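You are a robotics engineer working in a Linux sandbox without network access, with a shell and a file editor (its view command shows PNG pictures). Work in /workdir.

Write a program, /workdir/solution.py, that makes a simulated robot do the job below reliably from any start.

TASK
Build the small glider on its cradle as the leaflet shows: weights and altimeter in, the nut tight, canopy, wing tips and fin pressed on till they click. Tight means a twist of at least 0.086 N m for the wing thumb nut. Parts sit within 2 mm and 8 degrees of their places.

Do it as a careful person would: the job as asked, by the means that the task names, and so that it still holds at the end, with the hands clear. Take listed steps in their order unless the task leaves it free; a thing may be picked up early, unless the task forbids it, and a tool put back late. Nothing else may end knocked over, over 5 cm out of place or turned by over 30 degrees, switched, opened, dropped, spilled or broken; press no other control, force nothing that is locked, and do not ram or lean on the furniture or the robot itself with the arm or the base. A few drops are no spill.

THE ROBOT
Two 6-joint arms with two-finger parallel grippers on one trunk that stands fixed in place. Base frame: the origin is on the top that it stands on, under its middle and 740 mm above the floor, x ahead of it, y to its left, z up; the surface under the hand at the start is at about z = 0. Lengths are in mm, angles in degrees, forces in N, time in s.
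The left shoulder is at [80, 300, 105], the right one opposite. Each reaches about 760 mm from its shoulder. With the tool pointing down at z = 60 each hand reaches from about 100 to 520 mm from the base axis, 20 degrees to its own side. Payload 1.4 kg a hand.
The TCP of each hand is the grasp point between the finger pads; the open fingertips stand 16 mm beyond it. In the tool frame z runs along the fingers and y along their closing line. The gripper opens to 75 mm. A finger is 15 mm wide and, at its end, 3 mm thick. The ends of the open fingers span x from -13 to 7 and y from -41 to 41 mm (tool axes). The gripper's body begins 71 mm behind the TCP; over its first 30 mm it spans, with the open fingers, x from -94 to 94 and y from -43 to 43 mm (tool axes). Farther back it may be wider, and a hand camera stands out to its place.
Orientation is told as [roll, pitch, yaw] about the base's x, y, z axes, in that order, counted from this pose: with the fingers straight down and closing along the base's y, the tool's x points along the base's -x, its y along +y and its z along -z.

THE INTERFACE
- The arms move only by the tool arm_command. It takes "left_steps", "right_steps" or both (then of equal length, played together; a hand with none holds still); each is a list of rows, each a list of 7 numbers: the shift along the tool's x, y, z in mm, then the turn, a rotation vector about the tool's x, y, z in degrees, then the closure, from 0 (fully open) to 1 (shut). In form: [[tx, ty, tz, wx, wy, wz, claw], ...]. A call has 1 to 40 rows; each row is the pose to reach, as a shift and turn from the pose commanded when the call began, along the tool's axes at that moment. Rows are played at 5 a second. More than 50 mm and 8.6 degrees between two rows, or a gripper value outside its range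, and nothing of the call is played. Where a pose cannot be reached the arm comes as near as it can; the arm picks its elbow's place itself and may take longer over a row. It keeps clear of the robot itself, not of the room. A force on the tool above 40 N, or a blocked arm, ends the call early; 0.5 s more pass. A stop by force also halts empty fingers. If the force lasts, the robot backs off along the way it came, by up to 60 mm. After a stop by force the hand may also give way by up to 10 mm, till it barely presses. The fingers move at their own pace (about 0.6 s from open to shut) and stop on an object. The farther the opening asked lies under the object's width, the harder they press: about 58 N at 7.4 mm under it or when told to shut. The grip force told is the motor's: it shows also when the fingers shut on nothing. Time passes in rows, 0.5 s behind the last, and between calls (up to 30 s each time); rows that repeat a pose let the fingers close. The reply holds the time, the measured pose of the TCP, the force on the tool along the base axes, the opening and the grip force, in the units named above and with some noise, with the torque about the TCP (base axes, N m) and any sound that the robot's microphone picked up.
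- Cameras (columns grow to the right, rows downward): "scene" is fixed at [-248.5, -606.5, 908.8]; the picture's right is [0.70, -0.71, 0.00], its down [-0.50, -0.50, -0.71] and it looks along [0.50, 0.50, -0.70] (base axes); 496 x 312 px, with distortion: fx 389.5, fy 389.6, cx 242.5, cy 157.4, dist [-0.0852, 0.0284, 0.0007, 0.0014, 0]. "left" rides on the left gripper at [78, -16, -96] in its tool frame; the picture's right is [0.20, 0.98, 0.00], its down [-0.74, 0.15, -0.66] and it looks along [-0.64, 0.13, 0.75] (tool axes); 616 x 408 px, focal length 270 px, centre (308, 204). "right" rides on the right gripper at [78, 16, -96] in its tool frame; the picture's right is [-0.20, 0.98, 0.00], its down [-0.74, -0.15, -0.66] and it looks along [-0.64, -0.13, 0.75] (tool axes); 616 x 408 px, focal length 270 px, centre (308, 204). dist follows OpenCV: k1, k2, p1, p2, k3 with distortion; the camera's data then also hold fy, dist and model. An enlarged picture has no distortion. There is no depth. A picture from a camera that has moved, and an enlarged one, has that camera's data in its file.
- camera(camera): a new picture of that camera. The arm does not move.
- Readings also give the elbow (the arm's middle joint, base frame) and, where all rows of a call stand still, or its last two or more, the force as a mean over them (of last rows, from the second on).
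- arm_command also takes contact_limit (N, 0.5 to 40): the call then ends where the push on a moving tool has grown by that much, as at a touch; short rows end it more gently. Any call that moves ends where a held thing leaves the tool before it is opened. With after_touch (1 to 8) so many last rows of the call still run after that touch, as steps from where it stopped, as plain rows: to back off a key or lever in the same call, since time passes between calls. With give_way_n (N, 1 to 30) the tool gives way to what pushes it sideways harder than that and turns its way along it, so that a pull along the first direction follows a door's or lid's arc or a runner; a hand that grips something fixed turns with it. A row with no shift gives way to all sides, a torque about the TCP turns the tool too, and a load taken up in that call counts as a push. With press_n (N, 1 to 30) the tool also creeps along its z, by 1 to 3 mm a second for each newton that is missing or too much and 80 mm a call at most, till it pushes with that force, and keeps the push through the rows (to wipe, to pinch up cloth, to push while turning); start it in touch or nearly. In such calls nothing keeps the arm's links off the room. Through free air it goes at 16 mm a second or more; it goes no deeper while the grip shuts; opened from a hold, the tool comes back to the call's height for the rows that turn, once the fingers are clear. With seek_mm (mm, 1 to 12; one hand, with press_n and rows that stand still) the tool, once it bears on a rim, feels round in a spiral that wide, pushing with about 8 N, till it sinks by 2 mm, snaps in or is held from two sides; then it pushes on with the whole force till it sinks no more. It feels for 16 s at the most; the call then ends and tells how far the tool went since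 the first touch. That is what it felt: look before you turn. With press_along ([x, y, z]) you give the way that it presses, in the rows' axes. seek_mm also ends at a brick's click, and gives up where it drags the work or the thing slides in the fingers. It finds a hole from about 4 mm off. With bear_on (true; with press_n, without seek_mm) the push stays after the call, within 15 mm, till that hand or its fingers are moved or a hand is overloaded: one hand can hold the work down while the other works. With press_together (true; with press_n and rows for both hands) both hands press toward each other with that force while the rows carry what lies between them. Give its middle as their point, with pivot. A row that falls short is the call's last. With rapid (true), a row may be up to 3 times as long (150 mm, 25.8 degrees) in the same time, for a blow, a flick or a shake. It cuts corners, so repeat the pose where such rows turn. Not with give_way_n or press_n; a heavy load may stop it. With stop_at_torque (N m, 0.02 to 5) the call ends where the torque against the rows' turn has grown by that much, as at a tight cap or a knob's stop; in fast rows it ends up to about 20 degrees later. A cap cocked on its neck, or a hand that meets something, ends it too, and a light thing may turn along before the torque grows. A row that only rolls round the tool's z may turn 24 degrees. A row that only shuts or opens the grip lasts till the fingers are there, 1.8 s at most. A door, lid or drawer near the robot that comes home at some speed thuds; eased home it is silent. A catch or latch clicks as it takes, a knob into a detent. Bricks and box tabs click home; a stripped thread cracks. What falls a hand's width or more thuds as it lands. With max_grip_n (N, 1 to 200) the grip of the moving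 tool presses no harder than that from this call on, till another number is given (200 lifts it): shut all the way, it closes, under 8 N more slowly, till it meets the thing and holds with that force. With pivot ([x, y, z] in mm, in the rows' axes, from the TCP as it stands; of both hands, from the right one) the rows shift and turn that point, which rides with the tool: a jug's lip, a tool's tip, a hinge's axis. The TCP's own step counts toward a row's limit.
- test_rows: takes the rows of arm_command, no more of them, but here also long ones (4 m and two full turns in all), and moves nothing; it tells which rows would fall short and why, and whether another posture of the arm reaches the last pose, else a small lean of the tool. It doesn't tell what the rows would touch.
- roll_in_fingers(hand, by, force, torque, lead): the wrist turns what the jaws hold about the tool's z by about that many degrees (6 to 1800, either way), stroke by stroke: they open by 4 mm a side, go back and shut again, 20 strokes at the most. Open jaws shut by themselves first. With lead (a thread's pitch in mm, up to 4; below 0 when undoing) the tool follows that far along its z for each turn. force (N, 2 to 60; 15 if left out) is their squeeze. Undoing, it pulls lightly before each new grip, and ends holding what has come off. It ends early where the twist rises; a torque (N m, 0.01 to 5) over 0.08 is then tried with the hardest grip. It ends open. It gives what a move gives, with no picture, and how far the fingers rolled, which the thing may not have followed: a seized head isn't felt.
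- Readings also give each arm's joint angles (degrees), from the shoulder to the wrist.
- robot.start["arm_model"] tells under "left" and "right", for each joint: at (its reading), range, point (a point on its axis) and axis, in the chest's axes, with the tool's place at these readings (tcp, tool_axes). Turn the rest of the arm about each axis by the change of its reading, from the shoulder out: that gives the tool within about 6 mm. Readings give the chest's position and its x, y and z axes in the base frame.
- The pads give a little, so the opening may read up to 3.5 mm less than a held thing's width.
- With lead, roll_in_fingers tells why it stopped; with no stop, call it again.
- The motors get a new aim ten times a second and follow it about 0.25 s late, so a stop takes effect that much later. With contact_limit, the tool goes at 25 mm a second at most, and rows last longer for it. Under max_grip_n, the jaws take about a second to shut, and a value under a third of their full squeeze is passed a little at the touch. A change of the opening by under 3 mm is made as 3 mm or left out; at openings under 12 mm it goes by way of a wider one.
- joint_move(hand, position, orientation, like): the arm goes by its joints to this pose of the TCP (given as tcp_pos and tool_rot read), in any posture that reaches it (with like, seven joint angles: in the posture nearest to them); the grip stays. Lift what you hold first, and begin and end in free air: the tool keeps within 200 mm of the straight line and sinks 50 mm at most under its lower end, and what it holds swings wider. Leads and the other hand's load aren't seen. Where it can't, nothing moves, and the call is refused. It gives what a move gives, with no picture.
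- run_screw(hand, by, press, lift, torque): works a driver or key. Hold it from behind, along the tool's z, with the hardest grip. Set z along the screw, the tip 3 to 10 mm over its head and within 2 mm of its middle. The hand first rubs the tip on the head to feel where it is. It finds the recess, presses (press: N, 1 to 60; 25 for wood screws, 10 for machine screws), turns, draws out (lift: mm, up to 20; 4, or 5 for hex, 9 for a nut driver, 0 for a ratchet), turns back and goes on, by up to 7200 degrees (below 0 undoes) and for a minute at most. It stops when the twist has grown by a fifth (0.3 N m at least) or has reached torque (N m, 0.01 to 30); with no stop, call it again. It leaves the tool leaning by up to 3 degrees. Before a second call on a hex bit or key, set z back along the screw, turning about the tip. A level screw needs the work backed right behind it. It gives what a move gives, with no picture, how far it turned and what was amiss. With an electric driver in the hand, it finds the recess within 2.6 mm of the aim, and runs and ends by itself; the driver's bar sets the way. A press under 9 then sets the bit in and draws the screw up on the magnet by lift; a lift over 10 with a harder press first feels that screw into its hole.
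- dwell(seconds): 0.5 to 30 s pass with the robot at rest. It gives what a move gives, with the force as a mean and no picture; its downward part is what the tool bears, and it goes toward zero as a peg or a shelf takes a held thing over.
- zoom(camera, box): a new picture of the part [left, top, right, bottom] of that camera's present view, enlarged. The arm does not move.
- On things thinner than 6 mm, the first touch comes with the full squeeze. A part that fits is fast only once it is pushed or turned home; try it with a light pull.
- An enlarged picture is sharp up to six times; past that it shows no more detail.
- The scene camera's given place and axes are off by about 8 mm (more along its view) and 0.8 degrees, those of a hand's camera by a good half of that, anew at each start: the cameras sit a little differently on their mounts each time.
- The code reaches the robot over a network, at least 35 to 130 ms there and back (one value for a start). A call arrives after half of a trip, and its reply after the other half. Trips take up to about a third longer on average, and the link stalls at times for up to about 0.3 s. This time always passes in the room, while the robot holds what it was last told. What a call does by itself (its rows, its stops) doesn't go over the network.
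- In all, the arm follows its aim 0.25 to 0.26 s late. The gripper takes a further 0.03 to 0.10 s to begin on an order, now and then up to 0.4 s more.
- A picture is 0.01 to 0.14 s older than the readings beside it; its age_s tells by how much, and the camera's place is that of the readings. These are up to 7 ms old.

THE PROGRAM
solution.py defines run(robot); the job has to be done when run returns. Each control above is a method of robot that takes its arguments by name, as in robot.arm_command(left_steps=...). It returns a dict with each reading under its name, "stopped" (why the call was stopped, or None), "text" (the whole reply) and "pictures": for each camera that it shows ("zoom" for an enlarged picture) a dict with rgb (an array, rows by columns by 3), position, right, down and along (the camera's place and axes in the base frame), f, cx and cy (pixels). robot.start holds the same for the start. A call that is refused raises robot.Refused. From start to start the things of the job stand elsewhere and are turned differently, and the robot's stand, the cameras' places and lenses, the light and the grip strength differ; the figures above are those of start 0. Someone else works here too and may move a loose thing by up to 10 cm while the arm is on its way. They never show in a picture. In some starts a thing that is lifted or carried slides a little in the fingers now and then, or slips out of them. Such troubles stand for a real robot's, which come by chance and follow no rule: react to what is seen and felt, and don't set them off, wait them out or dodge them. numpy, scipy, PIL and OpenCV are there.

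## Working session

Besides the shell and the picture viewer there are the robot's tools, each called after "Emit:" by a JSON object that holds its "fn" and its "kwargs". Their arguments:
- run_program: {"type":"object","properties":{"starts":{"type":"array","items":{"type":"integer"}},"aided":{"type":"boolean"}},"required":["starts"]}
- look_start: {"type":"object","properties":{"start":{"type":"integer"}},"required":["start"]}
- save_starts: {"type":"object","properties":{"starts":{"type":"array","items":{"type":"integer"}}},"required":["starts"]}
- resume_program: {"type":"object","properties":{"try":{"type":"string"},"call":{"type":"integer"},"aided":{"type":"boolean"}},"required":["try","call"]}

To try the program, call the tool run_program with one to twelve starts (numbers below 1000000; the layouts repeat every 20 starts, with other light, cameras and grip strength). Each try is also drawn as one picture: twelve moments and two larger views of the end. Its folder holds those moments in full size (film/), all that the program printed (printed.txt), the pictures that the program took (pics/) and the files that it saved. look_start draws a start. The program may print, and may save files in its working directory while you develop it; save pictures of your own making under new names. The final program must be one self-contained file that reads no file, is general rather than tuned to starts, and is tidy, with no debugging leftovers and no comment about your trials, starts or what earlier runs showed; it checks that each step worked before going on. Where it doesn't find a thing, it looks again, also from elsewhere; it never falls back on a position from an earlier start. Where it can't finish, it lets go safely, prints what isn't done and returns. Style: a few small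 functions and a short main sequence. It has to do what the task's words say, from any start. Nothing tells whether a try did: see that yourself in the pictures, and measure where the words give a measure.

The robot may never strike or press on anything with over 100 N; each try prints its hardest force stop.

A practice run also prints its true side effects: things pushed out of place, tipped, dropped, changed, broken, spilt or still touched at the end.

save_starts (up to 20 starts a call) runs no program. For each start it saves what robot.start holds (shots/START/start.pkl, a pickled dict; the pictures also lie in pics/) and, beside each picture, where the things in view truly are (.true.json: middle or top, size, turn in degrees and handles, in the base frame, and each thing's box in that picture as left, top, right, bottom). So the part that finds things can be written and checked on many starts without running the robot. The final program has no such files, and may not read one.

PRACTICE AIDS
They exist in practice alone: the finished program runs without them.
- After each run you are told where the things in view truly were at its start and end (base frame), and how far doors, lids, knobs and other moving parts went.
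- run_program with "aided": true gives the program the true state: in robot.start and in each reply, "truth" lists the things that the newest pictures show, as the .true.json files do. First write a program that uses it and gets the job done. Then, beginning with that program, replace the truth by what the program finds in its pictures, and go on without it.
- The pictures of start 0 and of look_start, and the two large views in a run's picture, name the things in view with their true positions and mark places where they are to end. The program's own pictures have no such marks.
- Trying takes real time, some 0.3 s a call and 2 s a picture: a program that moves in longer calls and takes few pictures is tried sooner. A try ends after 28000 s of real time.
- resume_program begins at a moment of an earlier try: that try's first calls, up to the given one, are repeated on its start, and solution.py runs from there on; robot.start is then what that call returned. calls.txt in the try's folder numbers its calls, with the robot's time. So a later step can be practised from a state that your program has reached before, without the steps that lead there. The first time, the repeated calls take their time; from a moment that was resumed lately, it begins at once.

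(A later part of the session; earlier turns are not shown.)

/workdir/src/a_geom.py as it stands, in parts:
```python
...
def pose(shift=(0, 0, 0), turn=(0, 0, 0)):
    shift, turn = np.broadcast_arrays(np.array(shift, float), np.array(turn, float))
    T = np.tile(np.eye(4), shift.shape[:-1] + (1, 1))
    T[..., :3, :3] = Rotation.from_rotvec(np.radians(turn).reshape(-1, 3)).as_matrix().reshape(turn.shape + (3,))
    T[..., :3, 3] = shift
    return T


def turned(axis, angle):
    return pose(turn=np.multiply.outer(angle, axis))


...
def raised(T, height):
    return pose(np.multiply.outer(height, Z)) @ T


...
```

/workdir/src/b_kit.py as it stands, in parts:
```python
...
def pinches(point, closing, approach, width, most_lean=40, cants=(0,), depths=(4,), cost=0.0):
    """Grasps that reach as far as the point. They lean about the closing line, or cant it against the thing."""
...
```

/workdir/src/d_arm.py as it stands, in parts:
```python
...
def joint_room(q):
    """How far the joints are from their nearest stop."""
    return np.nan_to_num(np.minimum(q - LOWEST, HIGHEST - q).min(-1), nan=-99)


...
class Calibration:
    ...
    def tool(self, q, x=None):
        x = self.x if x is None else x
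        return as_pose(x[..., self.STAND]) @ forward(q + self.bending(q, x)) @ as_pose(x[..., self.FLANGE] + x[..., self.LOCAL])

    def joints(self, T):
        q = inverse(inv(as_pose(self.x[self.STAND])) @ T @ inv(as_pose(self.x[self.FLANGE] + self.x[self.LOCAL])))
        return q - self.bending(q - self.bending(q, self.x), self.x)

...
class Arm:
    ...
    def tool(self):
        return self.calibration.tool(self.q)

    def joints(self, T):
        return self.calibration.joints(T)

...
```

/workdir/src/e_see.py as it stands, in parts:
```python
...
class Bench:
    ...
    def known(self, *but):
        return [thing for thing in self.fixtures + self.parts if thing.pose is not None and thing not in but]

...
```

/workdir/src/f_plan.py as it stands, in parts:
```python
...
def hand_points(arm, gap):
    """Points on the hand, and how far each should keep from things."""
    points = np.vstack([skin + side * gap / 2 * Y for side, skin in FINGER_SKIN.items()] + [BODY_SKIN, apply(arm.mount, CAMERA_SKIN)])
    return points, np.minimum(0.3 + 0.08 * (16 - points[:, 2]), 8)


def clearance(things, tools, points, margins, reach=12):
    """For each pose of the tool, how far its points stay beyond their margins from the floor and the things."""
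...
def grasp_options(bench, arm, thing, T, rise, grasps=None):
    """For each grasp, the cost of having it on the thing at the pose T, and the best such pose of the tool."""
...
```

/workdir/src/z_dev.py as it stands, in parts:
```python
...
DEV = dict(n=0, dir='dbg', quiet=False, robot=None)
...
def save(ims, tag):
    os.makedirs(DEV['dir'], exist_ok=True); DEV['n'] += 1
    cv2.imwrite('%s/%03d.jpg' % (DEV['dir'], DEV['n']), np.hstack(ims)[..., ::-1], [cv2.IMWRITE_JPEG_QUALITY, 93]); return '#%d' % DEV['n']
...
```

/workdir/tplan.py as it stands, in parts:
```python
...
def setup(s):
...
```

```bash
cd /workdir; cat src/e_see.py src/f_plan.py src/z_dev.py build.py tplan.py
```

```text
# ------------------------------------------------------------------------------------------------------------ seeing

@dataclass
class View:
    arm: Arm
    pictures: list
    camera: np.ndarray
    hand: list  # the parts of the hand, which hide things


def grown(mask, pixels):
    return cv2.dilate(mask, np.ones((2 * pixels + 1,) * 2, np.uint8))


def alike(a, b):
    return a in (b, "printed") or (a in HUES and b in HUES and abs(HUES[a][0] - HUES[b][0]) < 26)


def overlap(evidence, silhouette):
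    """How well a silhouette covers the pixels of the thing's colour, 1 at best."""
    area = silhouette.sum() + 1.0
    inside, around = evidence[silhouette > 0], evidence[grown(silhouette, int(area ** 0.5 / 5) + 1) > silhouette]
    return (inside.sum() - (around > 0).sum()) / max((inside != 0).sum(), 0.5 * area)


class Bench:
    """What is known of the things on the table, and how the hand cameras keep it up to date."""

    def __init__(self, robot):
        self.robot = robot
        self.arms = [Arm(robot, "left"), Arm(robot, "right")]
        self.fixtures, self.parts = make_kit()

    def known(self, *but):
        return [thing for thing in self.fixtures + self.parts if thing.pose is not None and thing not in but]

    def blockers(self, view, thing):
        return view.hand + [(other.shape, other.pose, 0.0) for other in self.known(thing)]

    def photo(self, arm):
        picture = Picture(self.robot.camera(camera=arm.side)["pictures"][arm.side])
        arm.q = inverse(inv(arm.base) @ picture.read @ inv(arm.read_mount))
        return picture

    def zoom(self, arm, wide, camera, point, width):
        """An enlarged picture of so many mm round the point."""
        seen = inv(camera)[:3] @ np.r_[point, 1]
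        half = wide.size / 2 * np.clip(width * wide.f / max(seen[2], 1) / wide.size[1], 1 / 6, 0.9)
        middle = np.clip(wide.project(seen), half, wide.size - half)
        box = np.r_[middle - half, middle + half].astype(int).tolist()
        return Picture(self.robot.zoom(camera=arm.side, box=box)["pictures"]["zoom"], wide.grey)

    def look(self, arm, *details):
        """Takes a picture, and one more of each detail (point, width); corrects the arm's and the things' poses."""
        pictures = [self.photo(arm)]
        camera, covariance = arm.calibration.predict(arm.q, arm.mount)
        hand = arm.fingers(arm.tool, 2.5)
        things = [thing for thing in self.known() if all(thing is not a.held for a in self.arms if a is not arm)]
        if arm.held:
            arm.held.pose = arm.tool @ arm.grip
        doubt = np.sqrt(np.diag(covariance) @ spread(1, 3 ** 2) / 3)
        eye = hunt(pictures[0], camera, covariance, *self.landmarks(camera, arm)) if doubt > 5 else camera
        levels = [level for level in (5, 3) if level < 2 * doubt] + [1.6, 0.8]
        eye, posterior, places = fit(pictures, camera, covariance, things, hand, levels, eye, arm.held)
        pictures += [self.zoom(arm, pictures[0], eye, *detail) for detail in details]
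        if details:
            eye, posterior, places = fit(pictures, camera, covariance, things, hand, (1.0, 0.5, 0.25), eye, arm.held, places)
        view = View(arm, pictures, eye, arm.fingers(eye @ inv(arm.mount), 2.5))
        shares = [agreement(pictures, eye, thing.shape, T, view.hand + [(t.shape, U, 0.0) for t, U in zip(things, places) if t is not thing])
                  for thing, T in zip(things, places)]
        view.shares = dict(zip(things, shares))
        share, count = np.array([s for thing, s in view.shares.items() if thing is not arm.held]).T
        view.trust = share @ count / (count.sum() + 10)
        if view.trust > 0.55:
            arm.calibration.correct(arm.q, arm.mount, eye, posterior)
        for thing, T, (share, count) in zip(things, places, shares):
            if share > 0.55 and count > 15 and thing is arm.held:
                arm.grip = arm.mount @ inv(eye) @ T
                thing.pose = arm.tool @ arm.grip
            elif share > 0.55 and count > 15 and view.trust > 0.55:
                thing.pose = T
        return view

    def landmarks(self, camera, arm):
        """Points on the outlines of the brightly coloured things, and their colours."""
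        points, colours = [], []
        for thing in self.known(arm.held):
            eye = (inv(thing.pose) @ camera)[:3, 3]
            s = thing.shape.outline(eye, 0.015)
            keep = s["rim"] & (s["colour"] >= COLOURS.index("red")) & (s["colour"] != COLOURS.index("tan"))
            keep &= ~thing.shape.hides(eye, s["point"] + 1.5 * s["out"] + 60 * unit(s["point"] - eye), 0)
            points.append(apply(thing.pose, s["point"][keep]))
            colours.append(s["colour"][keep])
        return np.vstack(points), np.concatenate(colours)

    def calibrate_mount(self, arm):
        """Finds where the camera truly sits on the hand from the outlines of the fingers."""
        covariance = np.diag(spread(3.5, 0.35) ** 2)
        for opening in (20, 45, OPEN):
            arm.play([arm.aim] * 4, opening)
            picture = self.photo(arm)
            fingers = [Thing("finger", shape, T, STILL) for shape, T, _ in arm.fingers(pose(), 0)]
            edges = [visible_edges(picture, arm.mount, t.shape, t.pose, []) for t in fingers]
            points = np.vstack([s["point"][s["rim"]] for s in edges])
            start = hunt(picture, arm.mount, covariance, points, np.full(len(points), COLOURS.index("dark")))
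            arm.mount, covariance, _ = fit([picture], arm.mount, covariance, fingers, [], (1.0, 0.5, 0.3), start)
            covariance += np.diag(spread(0.4, 0.03) ** 2)

    def evidence(self, view, picture, thing):
        """For each pixel: 1 where it has the thing's colour, 0 where other things may hide it, -1 elsewhere."""
        hidden, confusing = np.zeros((2, *picture.size[::-1]), np.uint8)
        for shape, T, _ in self.blockers(view, thing):
            hidden |= picture.silhouette(shape.solids, inv(view.camera) @ T)
            confusing |= picture.silhouette([s for s in shape.solids if alike(s.colour, thing.colour)], inv(view.camera) @ T)
        blur = int(picture.f / 250) + 1
        own = (picture.masks[COLOURS.index(thing.colour)] > 0.5) & (grown(confusing, blur + 1) == 0)
        own = cv2.morphologyEx(own.astype(np.uint8), cv2.MORPH_CLOSE, np.ones((blur + 1, blur + 1)))
        cv2.drawContours(own, cv2.findContours(own, cv2.RETR_EXTERNAL, cv2.CHAIN_APPROX_SIMPLE)[0], -1, 1, -1)
        return np.where(own, 1, np.where(grown(hidden, blur + 1), 0, -1)).astype(np.float32)

    def blobs(self, view, picture, evidence, thing):
        """The places of the patches that could be the thing, the likeliest first."""
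        found = []
        size = np.sort(thing.shape.high - thing.shape.low)
        _, _, stats, middles = cv2.connectedComponentsWithStats((evidence > 0).astype(np.uint8))
        for area, uv in zip(stats[1:, cv2.CC_STAT_AREA], middles[1:]):
            place = self.on_floor(view, picture, uv, size[0] / 2)
            depth = (place - view.camera[:3, 3]) @ view.camera[:3, 2]
            share = area * (depth / picture.f) ** 2 / (size[1] * size[2])
            if area > 15 and 40 < depth < 550 and 0.15 < share < 2.5 and -450 < place[0] < 330 and abs(place[1]) < 600:
                found.append((abs(np.log(share)), place))
        return [place for _, place in sorted(found, key=lambda entry: entry[0])]

    @staticmethod
    def on_floor(view, picture, uv, height):
        eye, ray = view.camera[:3, 3], view.camera[:3, :3] @ picture.ray(uv)
        place = eye + ray * (BOARD_TOP + height - eye[2]) / min(ray[2], -0.01)
        return eye + ray * (floor_height(place) + height - eye[2]) / min(ray[2], -0.01)

    def guesses(self, view, picture, evidence, thing, place):
        """The ways of lying near the place whose silhouettes fit best."""
        small = cv2.resize(evidence, None, fx=0.25, fy=0.25, interpolation=cv2.INTER_AREA)
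        scored = []
        for rest in thing.rests:
            symmetric = len(thing.twins) > 8 and abs(rest[2, 2]) > 0.9
            for yaw in range(0, 1 if symmetric else 180 if len(thing.twins) > 1 else 360, 12):
                T = thing.lying(rest, place, yaw)
                middle = apply(T, thing.shape.middle[None])[0]
                stencil = picture.silhouette(thing.shape.solids, inv(view.camera) @ T).astype(np.float32)
                stencil = cv2.resize(stencil, None, fx=0.25, fy=0.25, interpolation=cv2.INTER_AREA)
                reach = int(stencil.sum() ** 0.5 / 2) + 2
                scores = cv2.matchTemplate(np.pad(small, reach), stencil, cv2.TM_CCORR)
                _, best, _, where = cv2.minMaxLoc(scores)
                uv = picture.project(inv(view.camera)[:3] @ np.r_[middle, 1]) + 4 * (np.array(where) - reach)
                moved = self.on_floor(view, picture, uv, middle[2] - floor_height(middle))
                scored.append((best, id(rest), yaw // 90, thing.lying(rest, moved, yaw)))
        kinds = {(rest, quarter): T for _, rest, quarter, T in sorted(scored, key=lambda entry: entry[0])}
        return list(kinds.values())

    def find(self, view, thing):
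        """Searches a fresh view for the thing, lying anywhere. Tells whether it is there."""
        wide = view.pictures[0]
        for place in self.blobs(view, wide, self.evidence(view, wide, thing), thing)[:3]:
            picture = self.zoom(view.arm, wide, view.camera, place, 1.5 * norm(thing.shape.high - thing.shape.low) + 15)
            sighting = view, picture, self.evidence(view, picture, thing)
            blockers = self.blockers(view, thing)

            def cover(T, view, picture, evidence):
                return overlap(evidence, picture.silhouette(thing.shape.solids, inv(view.camera) @ T))

            scored = []
            for T in sorted(self.guesses(*sighting, thing, place), key=lambda T: -cover(T, *sighting))[:4]:
                guess = Thing("guess", thing.shape, T, LYING * [3, 3, 1, 1, 1, 3])
                T = fit([picture], view.camera, 1e-6 * np.eye(6), [guess], blockers, (2, 1, 0.5))[2][0]
                now = min(cover(T, *sighting) + 0.1, agreement([picture], view.camera, thing.shape, T, blockers)[0] + 0.1)
                before = max(cover(T, *thing.sighting), 0) if thing.sighting else 0
                scored.append((now + cover(T, *sighting) + before, now, T))
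            _, quality, T = max(scored, key=lambda entry: entry[0])
            note("find", thing.name, [np.round(s[:2], 2) for s in scored], step_between(pose(), T).round(1), picture=(view, picture, thing, T))
            if quality > 0.7:
                thing.pose, thing.slack, thing.sighting = T, LYING, sighting
                return True
        return False


# ---------------------------------------------------------------------------------------------------------- planning

FINGER_SKIN = {side: np.vstack([solid.skin(spacing) for solid, spacing in zip(shape.solids, (5, 11, 16))])
               for side, shape in FINGERS.items()}
BODY_SKIN = np.vstack([solid.skin(spacing) for solid, spacing in zip(HAND_BODY.solids, (22, 36))])
CAMERA_SKIN = box((-15, 15), (-15, 15), (-28, 2), "dark").skin(14)
SPARE = 4.0  # between each open finger and the thing


def hand_points(arm, gap):
    """Points on the hand, and how far each should keep from things."""
    points = np.vstack([skin + side * gap / 2 * Y for side, skin in FINGER_SKIN.items()] + [BODY_SKIN, apply(arm.mount, CAMERA_SKIN)])
    return points, np.minimum(0.3 + 0.08 * (16 - points[:, 2]), 8)


def clearance(things, tools, points, margins, reach=12):
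    """For each pose of the tool, how far its points stay beyond their margins from the floor and the things."""
    world = apply(tools, points)
    room = (world[..., 2] - floor_height(world) - margins).min(-1)
    low, high = world.min(-2) - reach - 8, world.max(-2) + reach + 8
    for thing in things:
        corners = apply(thing.pose, thing.shape.corners)
        near = np.flatnonzero((room > -5) & (low < corners.max(0)).all(-1) & (high > corners.min(0)).all(-1))
        distance = thing.shape.distance(apply(inv(thing.pose) @ tools[near], points), reach + 8)
        room[near] = np.minimum(room[near], (distance - margins).min(-1))
    return np.minimum(room, reach)


def grasp_options(bench, arm, thing, T, rise, grasps=None):
    """For each grasp, the cost of having it on the thing at the pose T, and the best such pose of the tool."""
    grasps = grasps or thing.grasps
    tools = T @ thing.twins @ np.array([grasp.tool for grasp in grasps])[:, None]
    room = np.minimum(joint_room(arm.joints(tools)), joint_room(arm.joints(raised(tools, rise))))
    cost = np.where((room > 3) & (tools[..., 2, 2] < -0.5), np.maximum(12 - room, 0) / 5 + 2 * (1 + tools[..., 2, 2]), np.inf)
    widths = np.array([round(grasp.width / 3) * 3 for grasp in grasps])
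    for width in np.unique(widths):
        chosen = np.isfinite(cost) & (widths == width)[:, None]
        points, margins = hand_points(arm, width + 2 * SPARE)
        free = clearance(bench.known(thing), tools[chosen], points, margins, 4)
        cost[chosen] += np.where(free >= 0, (4 - free) / 4, np.inf)
    return cost.min(1), tools[np.arange(len(grasps)), cost.argmin(1)]


def relay_places(bench, thing):
    """Poses on a free patch of the board, in reach of both arms, where the thing can be put down and taken anew."""
    spots = np.array(list(itertools.product(range(-160, -30, 15), range(-240, 250, 15), [BOARD_TOP + 8])))
    free = np.min([other.shape.distance(apply(inv(other.pose), spots), 80) for other in bench.known(thing)], 0)
    far = np.max([norm(spots - arm.calibration.x[Calibration.STAND][:3], axis=1) for arm in bench.arms], 0)
    spot = spots[np.argmax(free - 0.25 * np.maximum(far - 400, 0) - 0.02 * far)]
    round_thing = len(thing.twins) > 8
    return [thing.lying(rest, spot, yaw) for rest in thing.rests
            for yaw in range(0, 1 if round_thing and abs(rest[2, 2]) > 0.9 else 180 if len(thing.twins) > 1 else 360, 20)]


def plan_carry(bench, thing):
    """The arm, the grasp and the tool's pose to take the thing with, and where to put it down (None: on its seat)."""
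    def options(T, rise):
        costs, tools = zip(*[grasp_options(bench, arm, thing, T, rise) for arm in bench.arms])
        return np.concatenate(costs), np.concatenate(tools)

    own = np.array([grasp.cost for grasp in thing.grasps] * 2)
    first, tools = options(thing.pose, 30)
    places, costs = [None], [options(raised(thing.goal, thing.drop), thing.entry - thing.drop + 22)[0]]
    if (first + own + costs[0]).min() > 5:
        places += relay_places(bench, thing)
        costs += [options(T, 30)[0] for T in places[1:]]
    costs, to_go = np.array(costs), np.r_[0, np.full(len(places) - 1, np.inf)]
    for _ in range(3):
        onward = (to_go[:, None] + costs).min(0) + own
        to_go = np.minimum(to_go, (costs + onward).min(1) + 4)
    total = to_go[:, None] + costs + own + first
    place, k = np.unravel_index(total.argmin(), total.shape)
    if np.isinf(total[place, k]):
        raise Setback("no way to grasp it")
    note("plan", thing.name, total.min().round(1), first[k].round(1), own[k].round(1), costs[place, k].round(1))
    return bench.arms[k // len(thing.grasps)], thing.grasps[k % len(thing.grasps)], tools[k], places[place]


def lifted(arm, q, height):
    """Joint angles that hold the tool so much higher: straight up where the arm reaches, else by the shoulder."""
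    up = inverse(raised(forward(q), height))
    return up if joint_room(up) > 2 else q - np.eye(6)[1] * np.degrees(height / norm(forward(q)[:2, 3]))


def travel(bench, arm, goal, opening=None):
    """Goes to the joint angles by the lowest arch that keeps the hand and its load clear."""
    points, margins = hand_points(arm, max(arm.gap, opening or 0))
    if arm.held:
        load = apply(arm.grip, np.vstack([solid.skin(9) for solid in arm.held.shape.solids]))
        points, margins = np.r_[points, load], np.r_[margins, 0.03 * norm(load, axis=1)]
    arches = []
    for up, down in sorted(itertools.product((0, 25, 50, 80, 120, 170), repeat=2), key=sum):
        way = [arm.aim, lifted(arm, arm.aim, up), lifted(arm, goal, down), goal]
        path = arm.route(*way[1:], pace=0.3)
        tools = arm.calibration.tool(path)
        from_ends = np.minimum(*[norm(step_between(tools, end) * spread(1, 2), axis=1) for end in tools[[0, -1]]])
        room = clearance(bench.known(arm.held), tools, points, margins, 16) - np.minimum(from_ends / 3, 16)
        arches.append((room.min() if joint_room(path).min() > -1 else -99, way))
        if arches[-1][0] > -1:
            break
    room, way = max(arches, key=lambda arch: round(arch[0]))
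    note("travel", arm.side, len(arches), round(room, 1))
    arm.play([*arm.route(*way[1:], pace=0.7 if arm.held else 1.0), goal], opening)


def viewpoint(bench, arm, point, distance, bearing=None, but=None):
    """Joint angles from which the camera sees the point beside the fingers, if it can be along the bearing."""
    yaws, leans = np.reshape(np.meshgrid(np.arange(0, 360, 15), np.arange(-45, 31, 15)), (2, -1))
    tools = turned(Z, yaws) @ turned(Y, leans + 180)
    rays = tools[:, :3, :3] @ unit(np.array([-0.38, 0.08 * arm.sign, 0.92]))
    eyes = point - distance * rays
    tools[:, :3, 3] = eyes - tools[:, :3, :3] @ arm.mount[:3, 3]
    q = arm.joints(tools)
    usable = (joint_room(q) > 5) & (clearance(bench.known(arm.held), tools, *hand_points(arm, OPEN), 25) > 20)
    cost = np.where(usable, abs(q[:, 5]) / 90 + 3 * abs(rays[:, 2] + 0.8), np.inf)
    if bearing is not None:
        cost += 4 * (1 - rays[:, :2] @ bearing[:2])
    for thing in bench.known(but):
        cost += 5 * thing.shape.hides(inv(thing.pose)[:3] @ np.r_[point, 1], apply(inv(thing.pose), eyes), 4)
    return cost.min(), q[cost.argmin()]




# DEV
import os, pickle, time
np.set_printoptions(linewidth=200, suppress=True, precision=2)
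DEV = dict(n=0, dir='dbg', quiet=False, robot=None)
def overlay(picture, camera, items, hand=()):
    im = (255 * (picture.rgb / 255.) ** 0.75).astype(np.uint8)
    items = list(items) + [(a, b) for a, b, _ in hand]
    for i, (sh, T) in enumerate(items):
        for u in visible_edges(picture, camera, sh, T, [(a, b, 0) for j, (a, b) in enumerate(items) if j != i], 4)['uv']:
            x, y = np.rint(u).astype(int); im[y, x] = (255, 0, 255)
    return im[::-1, ::-1]
def save(ims, tag):
    os.makedirs(DEV['dir'], exist_ok=True); DEV['n'] += 1
    cv2.imwrite('%s/%03d.jpg' % (DEV['dir'], DEV['n']), np.hstack(ims)[..., ::-1], [cv2.IMWRITE_JPEG_QUALITY, 93]); return '#%d' % DEV['n']
def note(*a, picture=None):
    if picture:
        view, pic, thing, T = picture; a += (save([overlay(pic, view.camera, [(thing.shape, T)])], 'find'),)
    if not DEV['quiet']: print('[%d]' % getattr(DEV['robot'], 'count', 0), *a, flush=True)
_look = Bench.look
def look(self, arm, *details):
    before = arm.tool; grip = arm.grip
    v = _look(self, arm, *details)
    tag = save([overlay(p, v.camera, [(t.shape, t.pose) for t in self.known()], v.hand) for p in v.pictures], 'look')
    note(' look', tag, arm.side[0], 'trust %.2f' % v.trust, step_between(before, arm.tool).round(1), ' '.join('%s:%.2f/%d' % (t.name[:5], s, n) for t, (s, n) in v.shares.items() if n > 15 and (s < 0.7 or t is arm.held)),
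         ('grip ' + str(step_between(grip, arm.grip).round(1))) if arm.held else '')
    return v
Bench.look = look
class Recorder:
    def __init__(s, robot):
        s.robot, s.start, s.Refused, s.count = robot, robot.start, robot.Refused, 0
        s.file = open('rec.pkl', 'wb'); pickle.dump(robot.start, s.file)
    def __getattr__(s, name):
        def call(**kw):
            r = getattr(s.robot, name)(**kw); s.count += 1
            pickle.dump((name, kw, r), s.file); s.file.flush()
            extra = {k: v for k, v in r.items() if not k.startswith(('left', 'right', 'chest')) and k not in ('text', 'clock', 'pictures', 'truth') and v}
            if extra: note('REPLY', name, extra, [l for l in r['text'].split('\n') if not l.startswith(('left', 'right', 'chest', 'clock'))])
            return r
        return call
if 'run' in globals():
    _run = run
    def run(robot):
        DEV['robot'] = Recorder(robot); t = time.time()
        try: _run(DEV['robot'])
        finally: print('real %.0f s, cpu %.0f s' % (time.time() - t, time.process_time()))
import glob,sys
src=''.join(open(f).read() for f in sorted(glob.glob('/workdir/src/[a-y]_*.py')))
open('/workdir/glider.py','w').write(src+open('/workdir/src/z_dev.py').read())
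open('/workdir/solution.py','w').write(src+open('/workdir/src/z_dev.py').read())
from glider import *
import json,sys,time
def setup(s):
    st=pickle.load(open(f'shots/{s}/start.pkl','rb'))
    class R: start=st
    b=Bench(R); th={}
    for c in ['scene','left','right']:
        for t in json.load(open(f'shots/{s}/pics/000_{c}.true.json'))['things']: th[(t['name'],tuple(t['centre']))]=t
    th=list(th.values()); F=np.array([t for t in th if 'fusel' in t['name']][0]['centre'])*[1,1,0]
    for a in b.arms: a.calibration=Calibration(np.r_[a.base[:3,3]-F,0,0,0],spread(1,1))
    W=[t for t in th if 'weight' in t['name']]
    for p in b.parts:
        if p.pose is None:
            t=(W.pop() if W else None) if 'weight' in p.name else ([t for t in th if p.name in t['name']] or [None])[0]
            if t: p.pose=p.lying(p.rests[1 if t['tilt'] else 0],np.array(t['centre'])-F,t['yaw']+90)
    return b,F
if __name__=='__main__':
  DEV['quiet']=True
  for s in map(int,sys.argv[1:]):
    b,F=setup(s); out=[]; t0=time.time()
    for p in b.parts:
        txt=''
        for leg in range(4 if p.pose is not None else 0):
            try: arm,g,T,place=plan_carry(b,p)
            except Setback as e: txt+='FAIL'; break
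            txt+='%s%d'%(arm.side[0],round(np.degrees(np.arccos(abs(g.tool[2,2])))))
            if place is None: break
            p.pose=place; txt+='>'
        p.pose=p.goal; out.append(p.name[:4]+':'+txt)
    print(s,F[:2],' '.join(out),'%.0fs'%(time.time()-t0),flush=True)
```

View /workdir/start0/pics/000_scene.png

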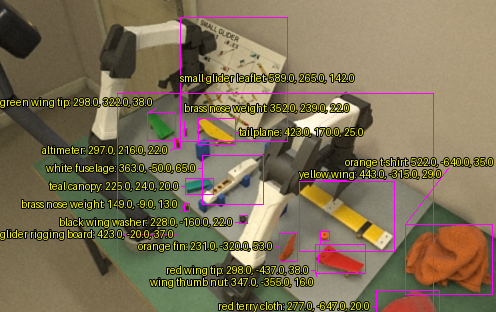

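```bash
cd /workdir; python build.py; cat > t.py <<'E'
from tplan import *
DEV['quiet']=True
for s in (0,1,5,10,13):
    b,F=setup(s)
    for p in b.parts[:9]: p.pose=p.goal
    t=b.parts[9]; out=[]
    for y in (0,-30,-60,30,60):
        lead=-24+max(abs(y)-9.9,0)*19.9/70.1
        G=pinches(np.array([(lead+24)/2,y,-2.5]),X,-Z,24-lead,65)
        for arm in b.arms:
            c1,_=grasp_options(b,arm,t,t.pose,30,G); c2,_=grasp_options(b,arm,t,raised(t.goal,3),20,G)
            ok=[(round(np.degrees(np.arccos(abs(g.tool[2,2])))),round(a+c,1)) for g,a,c in zip(G,c1,c2) if np.isfinite(a+c)]
            if ok: out.append('y%d %s %s'%(y,arm.side[0],[(a,float(c)) for a,c in sorted(ok)[:3]]))
    print(s,F[:2],*out,sep='\n   ')
    n=b.parts[6]
    for arm in b.arms:
      for lean in (0,10,20):
        yaws=np.arange(-180,180,10)
        T=pose((-34,0,110))@turned(Z,yaws)@turned(Y,180-lean)
        ok=yaws[joint_room(arm.joints(T))>2]
        print('  nut',arm.side,lean,(ok.min(),ok.max(),len(ok)) if len(ok) else None,end='')
    print()
E
python t.py
```

```text
0
   [363. -50.]
   y0 r [(40, 1.2), (45, 1.4), (50, 1.9)]
   y-30 r [(35, 1.4), (40, 1.4), (45, 1.8)]
   y-60 r [(30, 2.4)]
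   y30 r [(45, 1.9), (50, 2.0)]
  nut left 0 (np.int64(-170), np.int64(60), 5)  nut left 10 (np.int64(-130), np.int64(20), 16)  nut left 20 (np.int64(-130), np.int64(30), 17)  nut right 0 (np.int64(-70), np.int64(160), 24)  nut right 10 (np.int64(-70), np.int64(160), 24)  nut right 20 (np.int64(-60), np.int64(150), 22)
1
   [ 413. -100.]
  nut left 0 None  nut left 10 None  nut left 20 (np.int64(-60), np.int64(-50), 2)  nut right 0 (np.int64(-80), np.int64(150), 24)  nut right 10 (np.int64(-80), np.int64(140), 23)  nut right 20 (np.int64(-70), np.int64(130), 21)
5
   [413.   0.]
  nut left 0 (np.int64(-160), np.int64(70), 6)  nut left 10 (np.int64(-120), np.int64(40), 17)  nut left 20 (np.int64(-120), np.int64(40), 17)  nut right 0 (np.int64(-70), np.int64(160), 6)  nut right 10 (np.int64(-40), np.int64(120), 17)  nut right 20 (np.int64(-40), np.int64(120), 17)
10
   [ 413. -150.]
  nut left 0 None  nut left 10 None  nut left 20 None  nut right 0 (np.int64(-90), np.int64(140), 24)  nut right 10 (np.int64(-90), np.int64(140), 24)  nut right 20 (np.int64(-80), np.int64(130), 22)
13
   [ 363. -100.]
   y0 r [(30, 2.0), (35, 1.1), (40, 1.2)]
   y-30 r [(30, 2.2), (35, 1.6), (40, 1.4)]
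   y-60 r [(30, 2.4)]
   y30 r [(35, 2.7), (40, 1.2), (45, 1.4)]
   y60 r [(45, 1.6), (50, 2.0)]
  nut left 0 None  nut left 10 None  nut left 20 (np.int64(-110), np.int64(0), 12)  nut right 0 (np.int64(-80), np.int64(150), 24)  nut right 10 (np.int64(-80), np.int64(150), 24)  nut right 20 (np.int64(-70), np.int64(140), 22)
```

```bash
cd /workdir; cat > t.py <<'E'
from tplan import *
DEV['quiet']=True
for s in (1,5,10):
    b,F=setup(s)
    for p in b.parts[:9]: p.pose=p.goal
    t=b.parts[9]; print(s,F[:2], b.arms[0].base[:3,3])
    for arm in b.arms:
      for y in (0,-60*1 if arm.sign<0 else 60):
        lead=-24+max(abs(y)-9.9,0)*19.9/70.1
        for tilt in (0,8,16):
            G=pinches(np.array([(lead+24)/2,y,-2.5]),X,-Z,24-lead,70)
            goal=raised(t.goal,3)@turned(Y,-tilt)
            tools=goal@np.array([g.tool for g in G]); room=np.minimum(joint_room(arm.joints(tools)),joint_room(arm.joints(raised(tools,12))))
            tp=t.pose@np.array([g.tool for g in G]); rp=joint_room(arm.joints(tp))
            fr=clearance(b.known(t),tools,*hand_points(arm,56)); fp=clearance(b.known(t),tp,*hand_points(arm,56))
            print(' ',arm.side[0],y,tilt,[(int(np.sign(T[1,2])*round(np.degrees(np.arccos(abs(g.tool[2,2]))))),int(np.sign(T[0,1])),int(r),int(f),int(a),int(c)) for g,T,r,f,a,c in zip(G,tools,room,fr,rp,fp) if r>0][:7])
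E
python t.py
```

```text
1 [ 413. -100.] [ 60.1 299.9 104.8]
  l 0 0 [(-70, 1, 16, -12, 18, -52)]
  l 0 8 [(-70, 1, 30, -12, 18, -52), (-65, 1, 21, -25, 23, -39), (-60, 1, 8, -21, 28, -25)]
  l 0 16 [(-70, 1, 35, -14, 18, -52), (-65, 1, 35, -28, 23, -39), (-60, 1, 28, -25, 28, -25), (-55, 1, 20, -18, 33, -11), (-50, 1, 8, -11, 38, 2)]
  l 60 0 [(-70, 1, 24, -12, 15, -52), (-65, 1, 10, -47, 20, -39), (-50, -1, 0, -62, 30, -9)]
  l 60 8 [(-70, 1, 28, -11, 15, -52), (-65, 1, 29, -40, 20, -39), (-60, 1, 21, -36, 24, -25), (-55, 1, 10, -33, 27, -11), (-40, -1, 2, -60, 30, 4), (-45, -1, 2, -63, 30, 0), (-50, -1, 1, -64, 30, -9)]
  l 60 16 [(-70, 1, 30, -12, 15, -52), (-65, 1, 35, -36, 20, -39), (-60, 1, 37, -34, 24, -25), (-55, 1, 32, -31, 27, -11), (-50, 1, 26, -27, 29, 2), (-45, 1, 17, -23, 29, 5), (-40, 1, 4, -19, 29, 4)]
  r 0 0 [(35, 1, 0, 2, -11, 6), (40, 1, 7, 2, -12, 3), (45, 1, 12, 2, -14, 0), (50, 1, 15, 2, -15, -9), (55, 1, 18, 0, -18, -19), (60, 1, 22, -2, -21, -30), (65, 1, 22, -3, -25, -39)]
  r 0 8 [(10, 1, 2, 0, -99, 11), (15, 1, 9, 0, -99, 11), (20, 1, 14, 0, -11, 11), (25, 1, 17, 0, -11, 9), (30, 1, 18, 0, -11, 7), (35, 1, 19, 0, -11, 6), (40, 1, 20, 0, -12, 3)]
  r 0 16 [(-10, 1, 5, -2, -99, 11), (-5, 1, 7, -2, -99, 11), (0, 1, 9, -2, -99, 11), (5, 1, 11, -2, -99, 11), (10, 1, 13, -3, -99, 11), (15, 1, 14, -3, -99, 11), (20, 1, 16, -3, -11, 11)]
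  r -60 0 []
  r -60 8 [(10, 1, 4, 12, -6, 3), (15, 1, 8, 12, -5, 2), (20, 1, 10, 12, -5, 2), (25, 1, 12, 12, -4, 2), (30, 1, 14, 12, -4, 2), (35, 1, 15, 12, -4, -5), (40, 1, 16, 12, -5, -10)]
  r -60 16 [(-20, 1, 1, 12, -99, 2), (-15, 1, 8, 12, -99, 2), (-10, 1, 12, 12, -99, 2), (-5, 1, 14, 12, -99, 2), (0, 1, 16, 12, -99, 2), (5, 1, 18, 12, -99, 2), (10, 1, 20, 12, -6, 3)]
5 [413.   0.] [ 60.1 300.1 104.9]
  l 0 0 [(-70, 1, 23, -11, 0, -52), (-65, 1, 23, -22, 8, -39), (-60, 1, 11, -18, 13, -25), (-45, -1, 6, -46, 24, 0), (-50, -1, 5, -49, 23, -9), (-55, -1, 4, -49, 21, -19), (-60, -1, 2, -43, 18, -30)]
  l 0 8 [(-70, 1, 25, -12, 0, -52), (-65, 1, 30, -25, 8, -39), (-60, 1, 32, -21, 13, -25), (-55, 1, 26, -15, 18, -11), (-50, 1, 18, -10, 21, 2), (-45, 1, 6, -4, 24, 11), (-30, -1, 6, -26, 26, 7)]
  l 0 16 [(-70, 1, 27, -14, 0, -52), (-65, 1, 32, -28, 8, -39), (-60, 1, 37, -24, 13, -25), (-55, 1, 42, -17, 18, -11), (-50, 1, 38, -10, 21, 2), (-45, 1, 33, -3, 24, 11), (-40, 1, 26, -1, 24, 11)]
  l 60 0 [(-70, 1, 20, -11, -14, -52), (-65, 1, 17, -47, -6, -39), (-60, 1, 6, -44, 0, -25), (-45, -1, 7, -65, 12, 0), (-50, -1, 15, -62, 9, -9), (-55, -1, 14, -58, 6, -19), (-60, -1, 14, -60, 1, -30)]
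  l 60 8 [(-70, 1, 21, -11, -14, -52), (-65, 1, 26, -40, -6, -39), (-60, 1, 31, -36, 0, -25), (-55, 1, 26, -33, 5, -11), (-50, 1, 21, -30, 9, 2), (-45, 1, 14, -26, 12, 5), (-40, 1, 2, -23, 15, 4)]
  l 60 16 [(-70, 1, 22, -12, -14, -52), (-65, 1, 28, -36, -6, -39), (-60, 1, 33, -34, 0, -25), (-55, 1, 38, -31, 5, -11), (-50, 1, 40, -27, 9, 2), (-45, 1, 37, -23, 12, 5), (-40, 1, 33, -19, 15, 4)]
  r 0 0 [(45, 1, 6, 2, -23, 0), (50, 1, 5, 2, -25, -9), (55, 1, 4, 0, -27, -19), (60, 1, 2, -2, -31, -30), (70, -1, 23, -11, 39, -52), (65, -1, 23, -4, 32, -39), (60, -1, 11, 3, 21, -25)]
  r 0 8 [(30, 1, 6, 0, -99, 7), (35, 1, 6, 0, -99, 6), (40, 1, 6, 0, -21, 3), (45, 1, 6, 0, -23, 0), (50, 1, 6, -1, -25, -9), (55, 1, 4, -3, -27, -19), (60, 1, 3, -5, -31, -30)]
  r 0 16 [(10, 1, 2, -3, -99, 11), (15, 1, 4, -3, -99, 11), (20, 1, 5, -3, -99, 11), (25, 1, 6, -2, -99, 9), (30, 1, 6, -2, -99, 7), (35, 1, 7, -3, -99, 6), (40, 1, 7, -3, -21, 3)]
  r -60 0 [(45, 1, 7, 12, -17, -10), (50, 1, 15, 12, -19, -9), (55, 1, 14, 10, -22, -19), (60, 1, 14, 3, -25, -30), (65, 1, 12, -4, -29, -39), (70, 1, 9, -8, -34, -49), (70, -1, 20, -11, 38, -52)]
  r -60 8 [(25, 1, 10, 12, -99, 2), (30, 1, 13, 12, -14, 2), (35, 1, 14, 12, -15, -5), (40, 1, 14, 12, -16, -10), (45, 1, 15, 12, -17, -10), (50, 1, 15, 12, -19, -9), (55, 1, 15, 6, -22, -19)]
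  r -60 16 [(0, 1, 0, 12, -99, 2), (5, 1, 7, 12, -99, 2), (10, 1, 9, 12, -99, 3), (15, 1, 10, 12, -99, 2), (20, 1, 11, 12, -99, 2), (25, 1, 12, 12, -99, 2), (30, 1, 13, 12, -14, 2)]
10 [ 413. -150.] [ 59.8 299.8 105.2]
  l 0 0 []
  l 0 8 [(-70, 1, 12, -12, 20, -52)]
  l 0 16 [(-70, 1, 26, -14, 20, -52), (-65, 1, 19, -27, 25, -39), (-60, 1, 6, -24, 30, -25)]
  l 60 0 [(-70, 1, 12, -12, 18, -52)]
  l 60 8 [(-70, 1, 27, -11, 18, -52), (-65, 1, 18, -40, 23, -39), (-60, 1, 2, -36, 28, -25)]
  l 60 16 [(-70, 1, 34, -12, 18, -52), (-65, 1, 33, -36, 23, -39), (-60, 1, 26, -34, 28, -25), (-55, 1, 18, -31, 33, -11), (-50, 1, 5, -27, 38, 2)]
  r 0 0 [(40, 1, 0, 2, -7, 3), (45, 1, 3, 2, -8, 0), (50, 1, 5, 2, -9, -9), (55, 1, 6, 0, -12, -19), (60, 1, 6, -2, -15, -30), (65, 1, 6, -3, -19, -39), (70, 1, 5, -8, -25, -49)]
  r 0 8 [(5, 1, 4, 0, -99, 11), (10, 1, 8, 0, -8, 11), (15, 1, 11, 0, -7, 11), (20, 1, 14, 0, -6, 11), (25, 1, 16, 0, -6, 9), (30, 1, 18, 0, -6, 7), (35, 1, 19, 0, -6, 6)]
  r 0 16 [(-20, 1, 3, -1, -99, 11), (-15, 1, 8, -1, -99, 11), (-10, 1, 11, -2, -99, 11), (-5, 1, 13, -2, -99, 11), (0, 1, 15, -2, -99, 11), (5, 1, 17, -2, -99, 11), (10, 1, 18, -3, -8, 11)]
  r -60 0 []
  r -60 8 [(5, 1, 3, 12, -2, 2), (10, 1, 5, 12, -1, 3), (15, 1, 6, 12, 0, 2), (20, 1, 8, 12, 0, 2), (25, 1, 8, 12, 0, 2), (30, 1, 8, 12, 1, 2), (35, 1, 8, 12, 1, -5)]
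  r -60 16 [(-30, 1, 1, 3, -99, 3), (-25, 1, 7, 9, -99, 3), (-20, 1, 12, 12, -99, 2), (-15, 1, 15, 12, -99, 2), (-10, 1, 18, 12, -99, 2), (-5, 1, 20, 12, -99, 2), (0, 1, 22, 12, -4, 2)]
```

```bash
cd /workdir; cat > t.py <<'E'
from tplan import *
DEV['quiet']=True
for s in range(20):
    b,F=setup(s); n=b.parts[6]
    if n.pose is None: print(s,'nut unseen'); continue
    out=[]
    for when in (0,6):
        for p in b.parts[:when]: p.pose=p.goal
        G=pinches(2*Z,Y,-Z,24,60)
        for arm in b.arms:
            c1,_=grasp_options(b,arm,n,n.pose,30,G)
            ok=sorted({round(np.degrees(np.arccos(abs(g.tool[2,2])))) for g,a in zip(G,c1) if np.isfinite(a)})
            out.append('%s%s'%(arm.side[0],(ok[0],ok[-1]) if ok else '-'))
    print(s,F[:2],n.pose[:3,3].round(),*out)
E
python t.py
```

```text
0 [363. -50.] [ -16. -305.    9.] l- r(0, 45) l- r(0, 45)
1 [ 413. -100.] [  11. -189.    9.] l- r(0, 45) l- r(0, 40)
2 [ 413. -100.] [ 148. -272.    9.] l- r(5, 45) l- r(5, 45)
3 [ 413. -100.] [11. 36.  9.] l(10, 40) r(0, 10) l- r-
4 [ 413. -100.] [ 168. -135.    9.] l- r(10, 45) l- r(10, 45)
5 [413.   0.] [130.  43.   9.] l- r- l- r-
6 [363. -50.] [  17. -282.    9.] l- r(0, 45) l- r(0, 45)
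7 [363. -50.] [-191.  -40.    9.] l(0, 50) r(0, 50) l(0, 50) r(0, 50)
8 [413.   0.] [  -6. -153.    9.] l- r(0, 10) l- r-
9 [ 413. -100.] [ 19. -84.   9.] l(45, 45) r(0, 45) l- r(0, 25)
10 nut unseen
11 [ 413. -100.] [-188. -109.    9.] l(15, 50) r(0, 50) l(20, 50) r(0, 50)
12 [ 413. -100.] [  15. -189.    9.] l- r(0, 45) l- r(0, 45)
13 [ 363. -100.] [-43. -82.   9.] l(25, 45) r(0, 45) l- r-
14 [ 363. -100.] [ 164. -268.    9.] l- r(0, 45) l- r(0, 45)
15 nut unseen
16 [ 363. -100.] [157. -66.   9.] l- r(0, 45) l- r(0, 45)
17 [413.   0.] [-32. -77.   9.] l(0, 45) r(0, 45) l- r-
18 [363. -50.] [-197.  -26.    9.] l(0, 45) r(15, 50) l(0, 45) r(15, 50)
19 [363. -50.] [  -4. -418.    9.] l- r(0, 45) l- r(0, 45)
```

```bash
cd /workdir; cat > t.py <<'E'
from tplan import *
import glider
DEV['quiet']=True
b,F=setup(5); n=b.parts[6]; print(n.pose[:3,3])
for arm in b.arms:
  for spare in (4,2):
    res=[]
    for yaw in range(0,360,5):
        for lean in range(0,65,5):
          for h in (2,5):
            g=pinches(h*Z,Y,-Z,24,60); g=[x for x in g if abs(np.degrees(np.arccos(abs(x.tool[2,2])))-lean)<1] if 0 else None
            break
    G=pinches(2*Z,Y,-Z,24,60)+pinches(5*Z,Y,-Z,24,60)
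    tools=(n.pose@turned(Z,np.arange(0,180,5))@np.array([g.tool for g in G])[:,None]).reshape(-1,4,4)
    room=np.minimum(joint_room(arm.joints(tools)),joint_room(arm.joints(raised(tools,20)))); tools=tools[room>0]; room=room[room>0]
    pm=hand_points(arm,24+2*spare)
    fr=np.array([clearance([t],tools,*pm) for t in b.fixtures]); f=fr.min(0)
    for i in np.argsort(-np.minimum(f,room/3))[:6]:
        T=tools[i]; print(arm.side,spare,'room %.0f'%room[i],fr[:,i].round(1),'z',T[:3,2].round(2),'x',T[:3,0].round(2))
E
python t.py; ls shots/5/pics
```

```text
[130.    43.     8.96]
left 4 room 45 [-2.  -1.9  4.7] z [ 0.23 -0.6  -0.77] x [-0.27  0.72 -0.64]
left 4 room 48 [-2.8  3.1  4.7] z [ 0.28 -0.58 -0.77] x [-0.34  0.69 -0.64]
left 4 room 45 [-2.  -3.   1.7] z [ 0.23 -0.6  -0.77] x [-0.27  0.72 -0.64]
left 4 room 36 [-3.5 -1.8  4.7] z [ 0.21 -0.54 -0.82] x [-0.29  0.76 -0.57]
left 4 room 49 [-3.6  1.7  1.7] z [ 0.28 -0.58 -0.77] x [-0.34  0.69 -0.64]
left 4 room 62 [-3.8  4.7  4.7] z [ 0.42 -0.57 -0.71] x [-0.42  0.57 -0.71]
left 2 room 45 [-1.3 -1.9  4.7] z [ 0.23 -0.6  -0.77] x [-0.27  0.72 -0.64]
left 2 room 48 [-2.7  4.   4.7] z [ 0.28 -0.58 -0.77] x [-0.34  0.69 -0.64]
left 2 room 49 [-2.7  1.7  1.7] z [ 0.28 -0.58 -0.77] x [-0.34  0.69 -0.64]
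left 2 room 45 [-1.3 -3.   1.7] z [ 0.23 -0.6  -0.77] x [-0.27  0.72 -0.64]
left 2 room 51 [-3.1  4.7  4.7] z [ 0.33 -0.55 -0.77] x [-0.39  0.66 -0.64]
left 2 room 62 [-3.4  4.7  4.7] z [ 0.42 -0.57 -0.71] x [-0.42  0.57 -0.71]
right 4 room 33 [-3.6  4.7 -5. ] z [ 0.31  0.56 -0.77] x [-0.37 -0.67 -0.64]
right 4 room 36 [-4.6  4.7 -5.1] z [ 0.36  0.53 -0.77] x [-0.43 -0.64 -0.64]
right 4 room 25 [-2.5  1.7 -5.1] z [ 0.21  0.61 -0.77] x [-0.25 -0.72 -0.64]
right 4 room 44 [-4.7  4.7 -5.2] z [ 0.34  0.62 -0.71] x [-0.34 -0.62 -0.71]
right 4 room 40 [-1.4  4.7 -5.2] z [ 0.29  0.65 -0.71] x [-0.29 -0.65 -0.71]
right 4 room 36 [-1.5  4.7 -5.2] z [ 0.23  0.67 -0.71] x [-0.23 -0.67 -0.71]
right 2 room 6 [-4.   4.7  4.7] z [ 0.59 -0.26 -0.77] x [ 0.7  -0.31  0.64]
right 2 room 6 [-4.   1.7  1.7] z [ 0.59 -0.26 -0.77] x [ 0.7  -0.31  0.64]
right 2 room 36 [-5.1  4.7 -5.1] z [ 0.36  0.53 -0.77] x [-0.43 -0.64 -0.64]
right 2 room 25 [-3.8  1.7 -5.1] z [ 0.21  0.61 -0.77] x [-0.25 -0.72 -0.64]
right 2 room 33 [-4.6  4.7 -5.1] z [ 0.31  0.56 -0.77] x [-0.37 -0.67 -0.64]
right 2 room 29 [-2.6  4.7 -5.1] z [ 0.26  0.59 -0.77] x [-0.31 -0.7  -0.64]
000_left.json
000_left.png
000_left.true.json
000_right.json
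000_right.png
000_right.true.json
000_scene.json
000_scene.png
000_scene.true.json
```

Emit:
{"fn": "look_start", "kwargs": {"start": 5}}

```text
clock: 0.0
left_tcp_pos: [396.9, 294.9, 114.2]
left_tool_rot: [-0.5, 1.0, 0.2]
left_force: [0.1, 0.4, 0.1]
left_moment: [0.01, -0.01, -0.01]
left_finger_gap: 74.9
left_finger_force: 0.0
left_joint angles: [0.5, 25.3, 0.0, 76.2, 79.5, 89.5, 0.7]
left_elbow: [192.9, 298.9, 344.0]
right_tcp_pos: [394.8, -295.8, 120.9]
right_tool_rot: [0.4, 2.3, 0.1]
right_force: [0.3, -0.4, 0.6]
right_moment: [0.0, 0.0, -0.02]
right_finger_gap: 74.9
right_finger_force: 0.1
right_joint angles: [0.5, 26.2, 0.0, 73.6, 82.5, 89.6, 0.4]
right_elbow: [197.0, -298.9, 342.0]
chest position: [0.1, 0.1, 104.9]
chest axes: [[1.0, 0.0, 0.0], [0.0, 1.0, 0.0], [0.0, 0.0, 1.0]]
pictures: runs/011_start5/pics/000_scene.png, runs/011_start5/pics/000_right.png, runs/011_start5/pics/000_left.png
```

```bash
cd /workdir; python -c "
from PIL import Image
a=Image.open('shots/5/pics/000_scene.png').resize((992,624),Image.LANCZOS); l=Image.open('shots/5/pics/000_left.png').rotate(180); r=Image.open('shots/5/pics/000_right.png').rotate(180)
im=Image.new('RGB',(1232,1032)); im.paste(a,(0,0)); im.paste(l,(0,624)); im.paste(r,(616,624)); im.save('pics/a.png')"; grep -o '"name": "[^"]*nut[^}]*' shots/5/pics/*.true.json | cut -c1-300
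```

```text
shots/5/pics/000_left.true.json:"name": "wing thumb nut", "centre": [543.0, 43.0, 16.0], "size": [24.0, 24.0, 13.0], "yaw": 171.0, "tilt": 0, "foot_top_z": [9.0, 22.0], "box": [15, 195, 50, 218]
shots/5/pics/000_right.true.json:"name": "wing thumb nut", "centre": [543.0, 43.0, 16.0], "size": [24.0, 24.0, 13.0], "yaw": 171.0, "tilt": 0, "foot_top_z": [9.0, 22.0]
shots/5/pics/000_scene.true.json:"name": "wing thumb nut", "centre": [543.0, 43.0, 16.0], "size": [24.0, 24.0, 13.0], "yaw": 171.0, "tilt": 0, "foot_top_z": [9.0, 22.0], "box": [252, 86, 260, 94]
```

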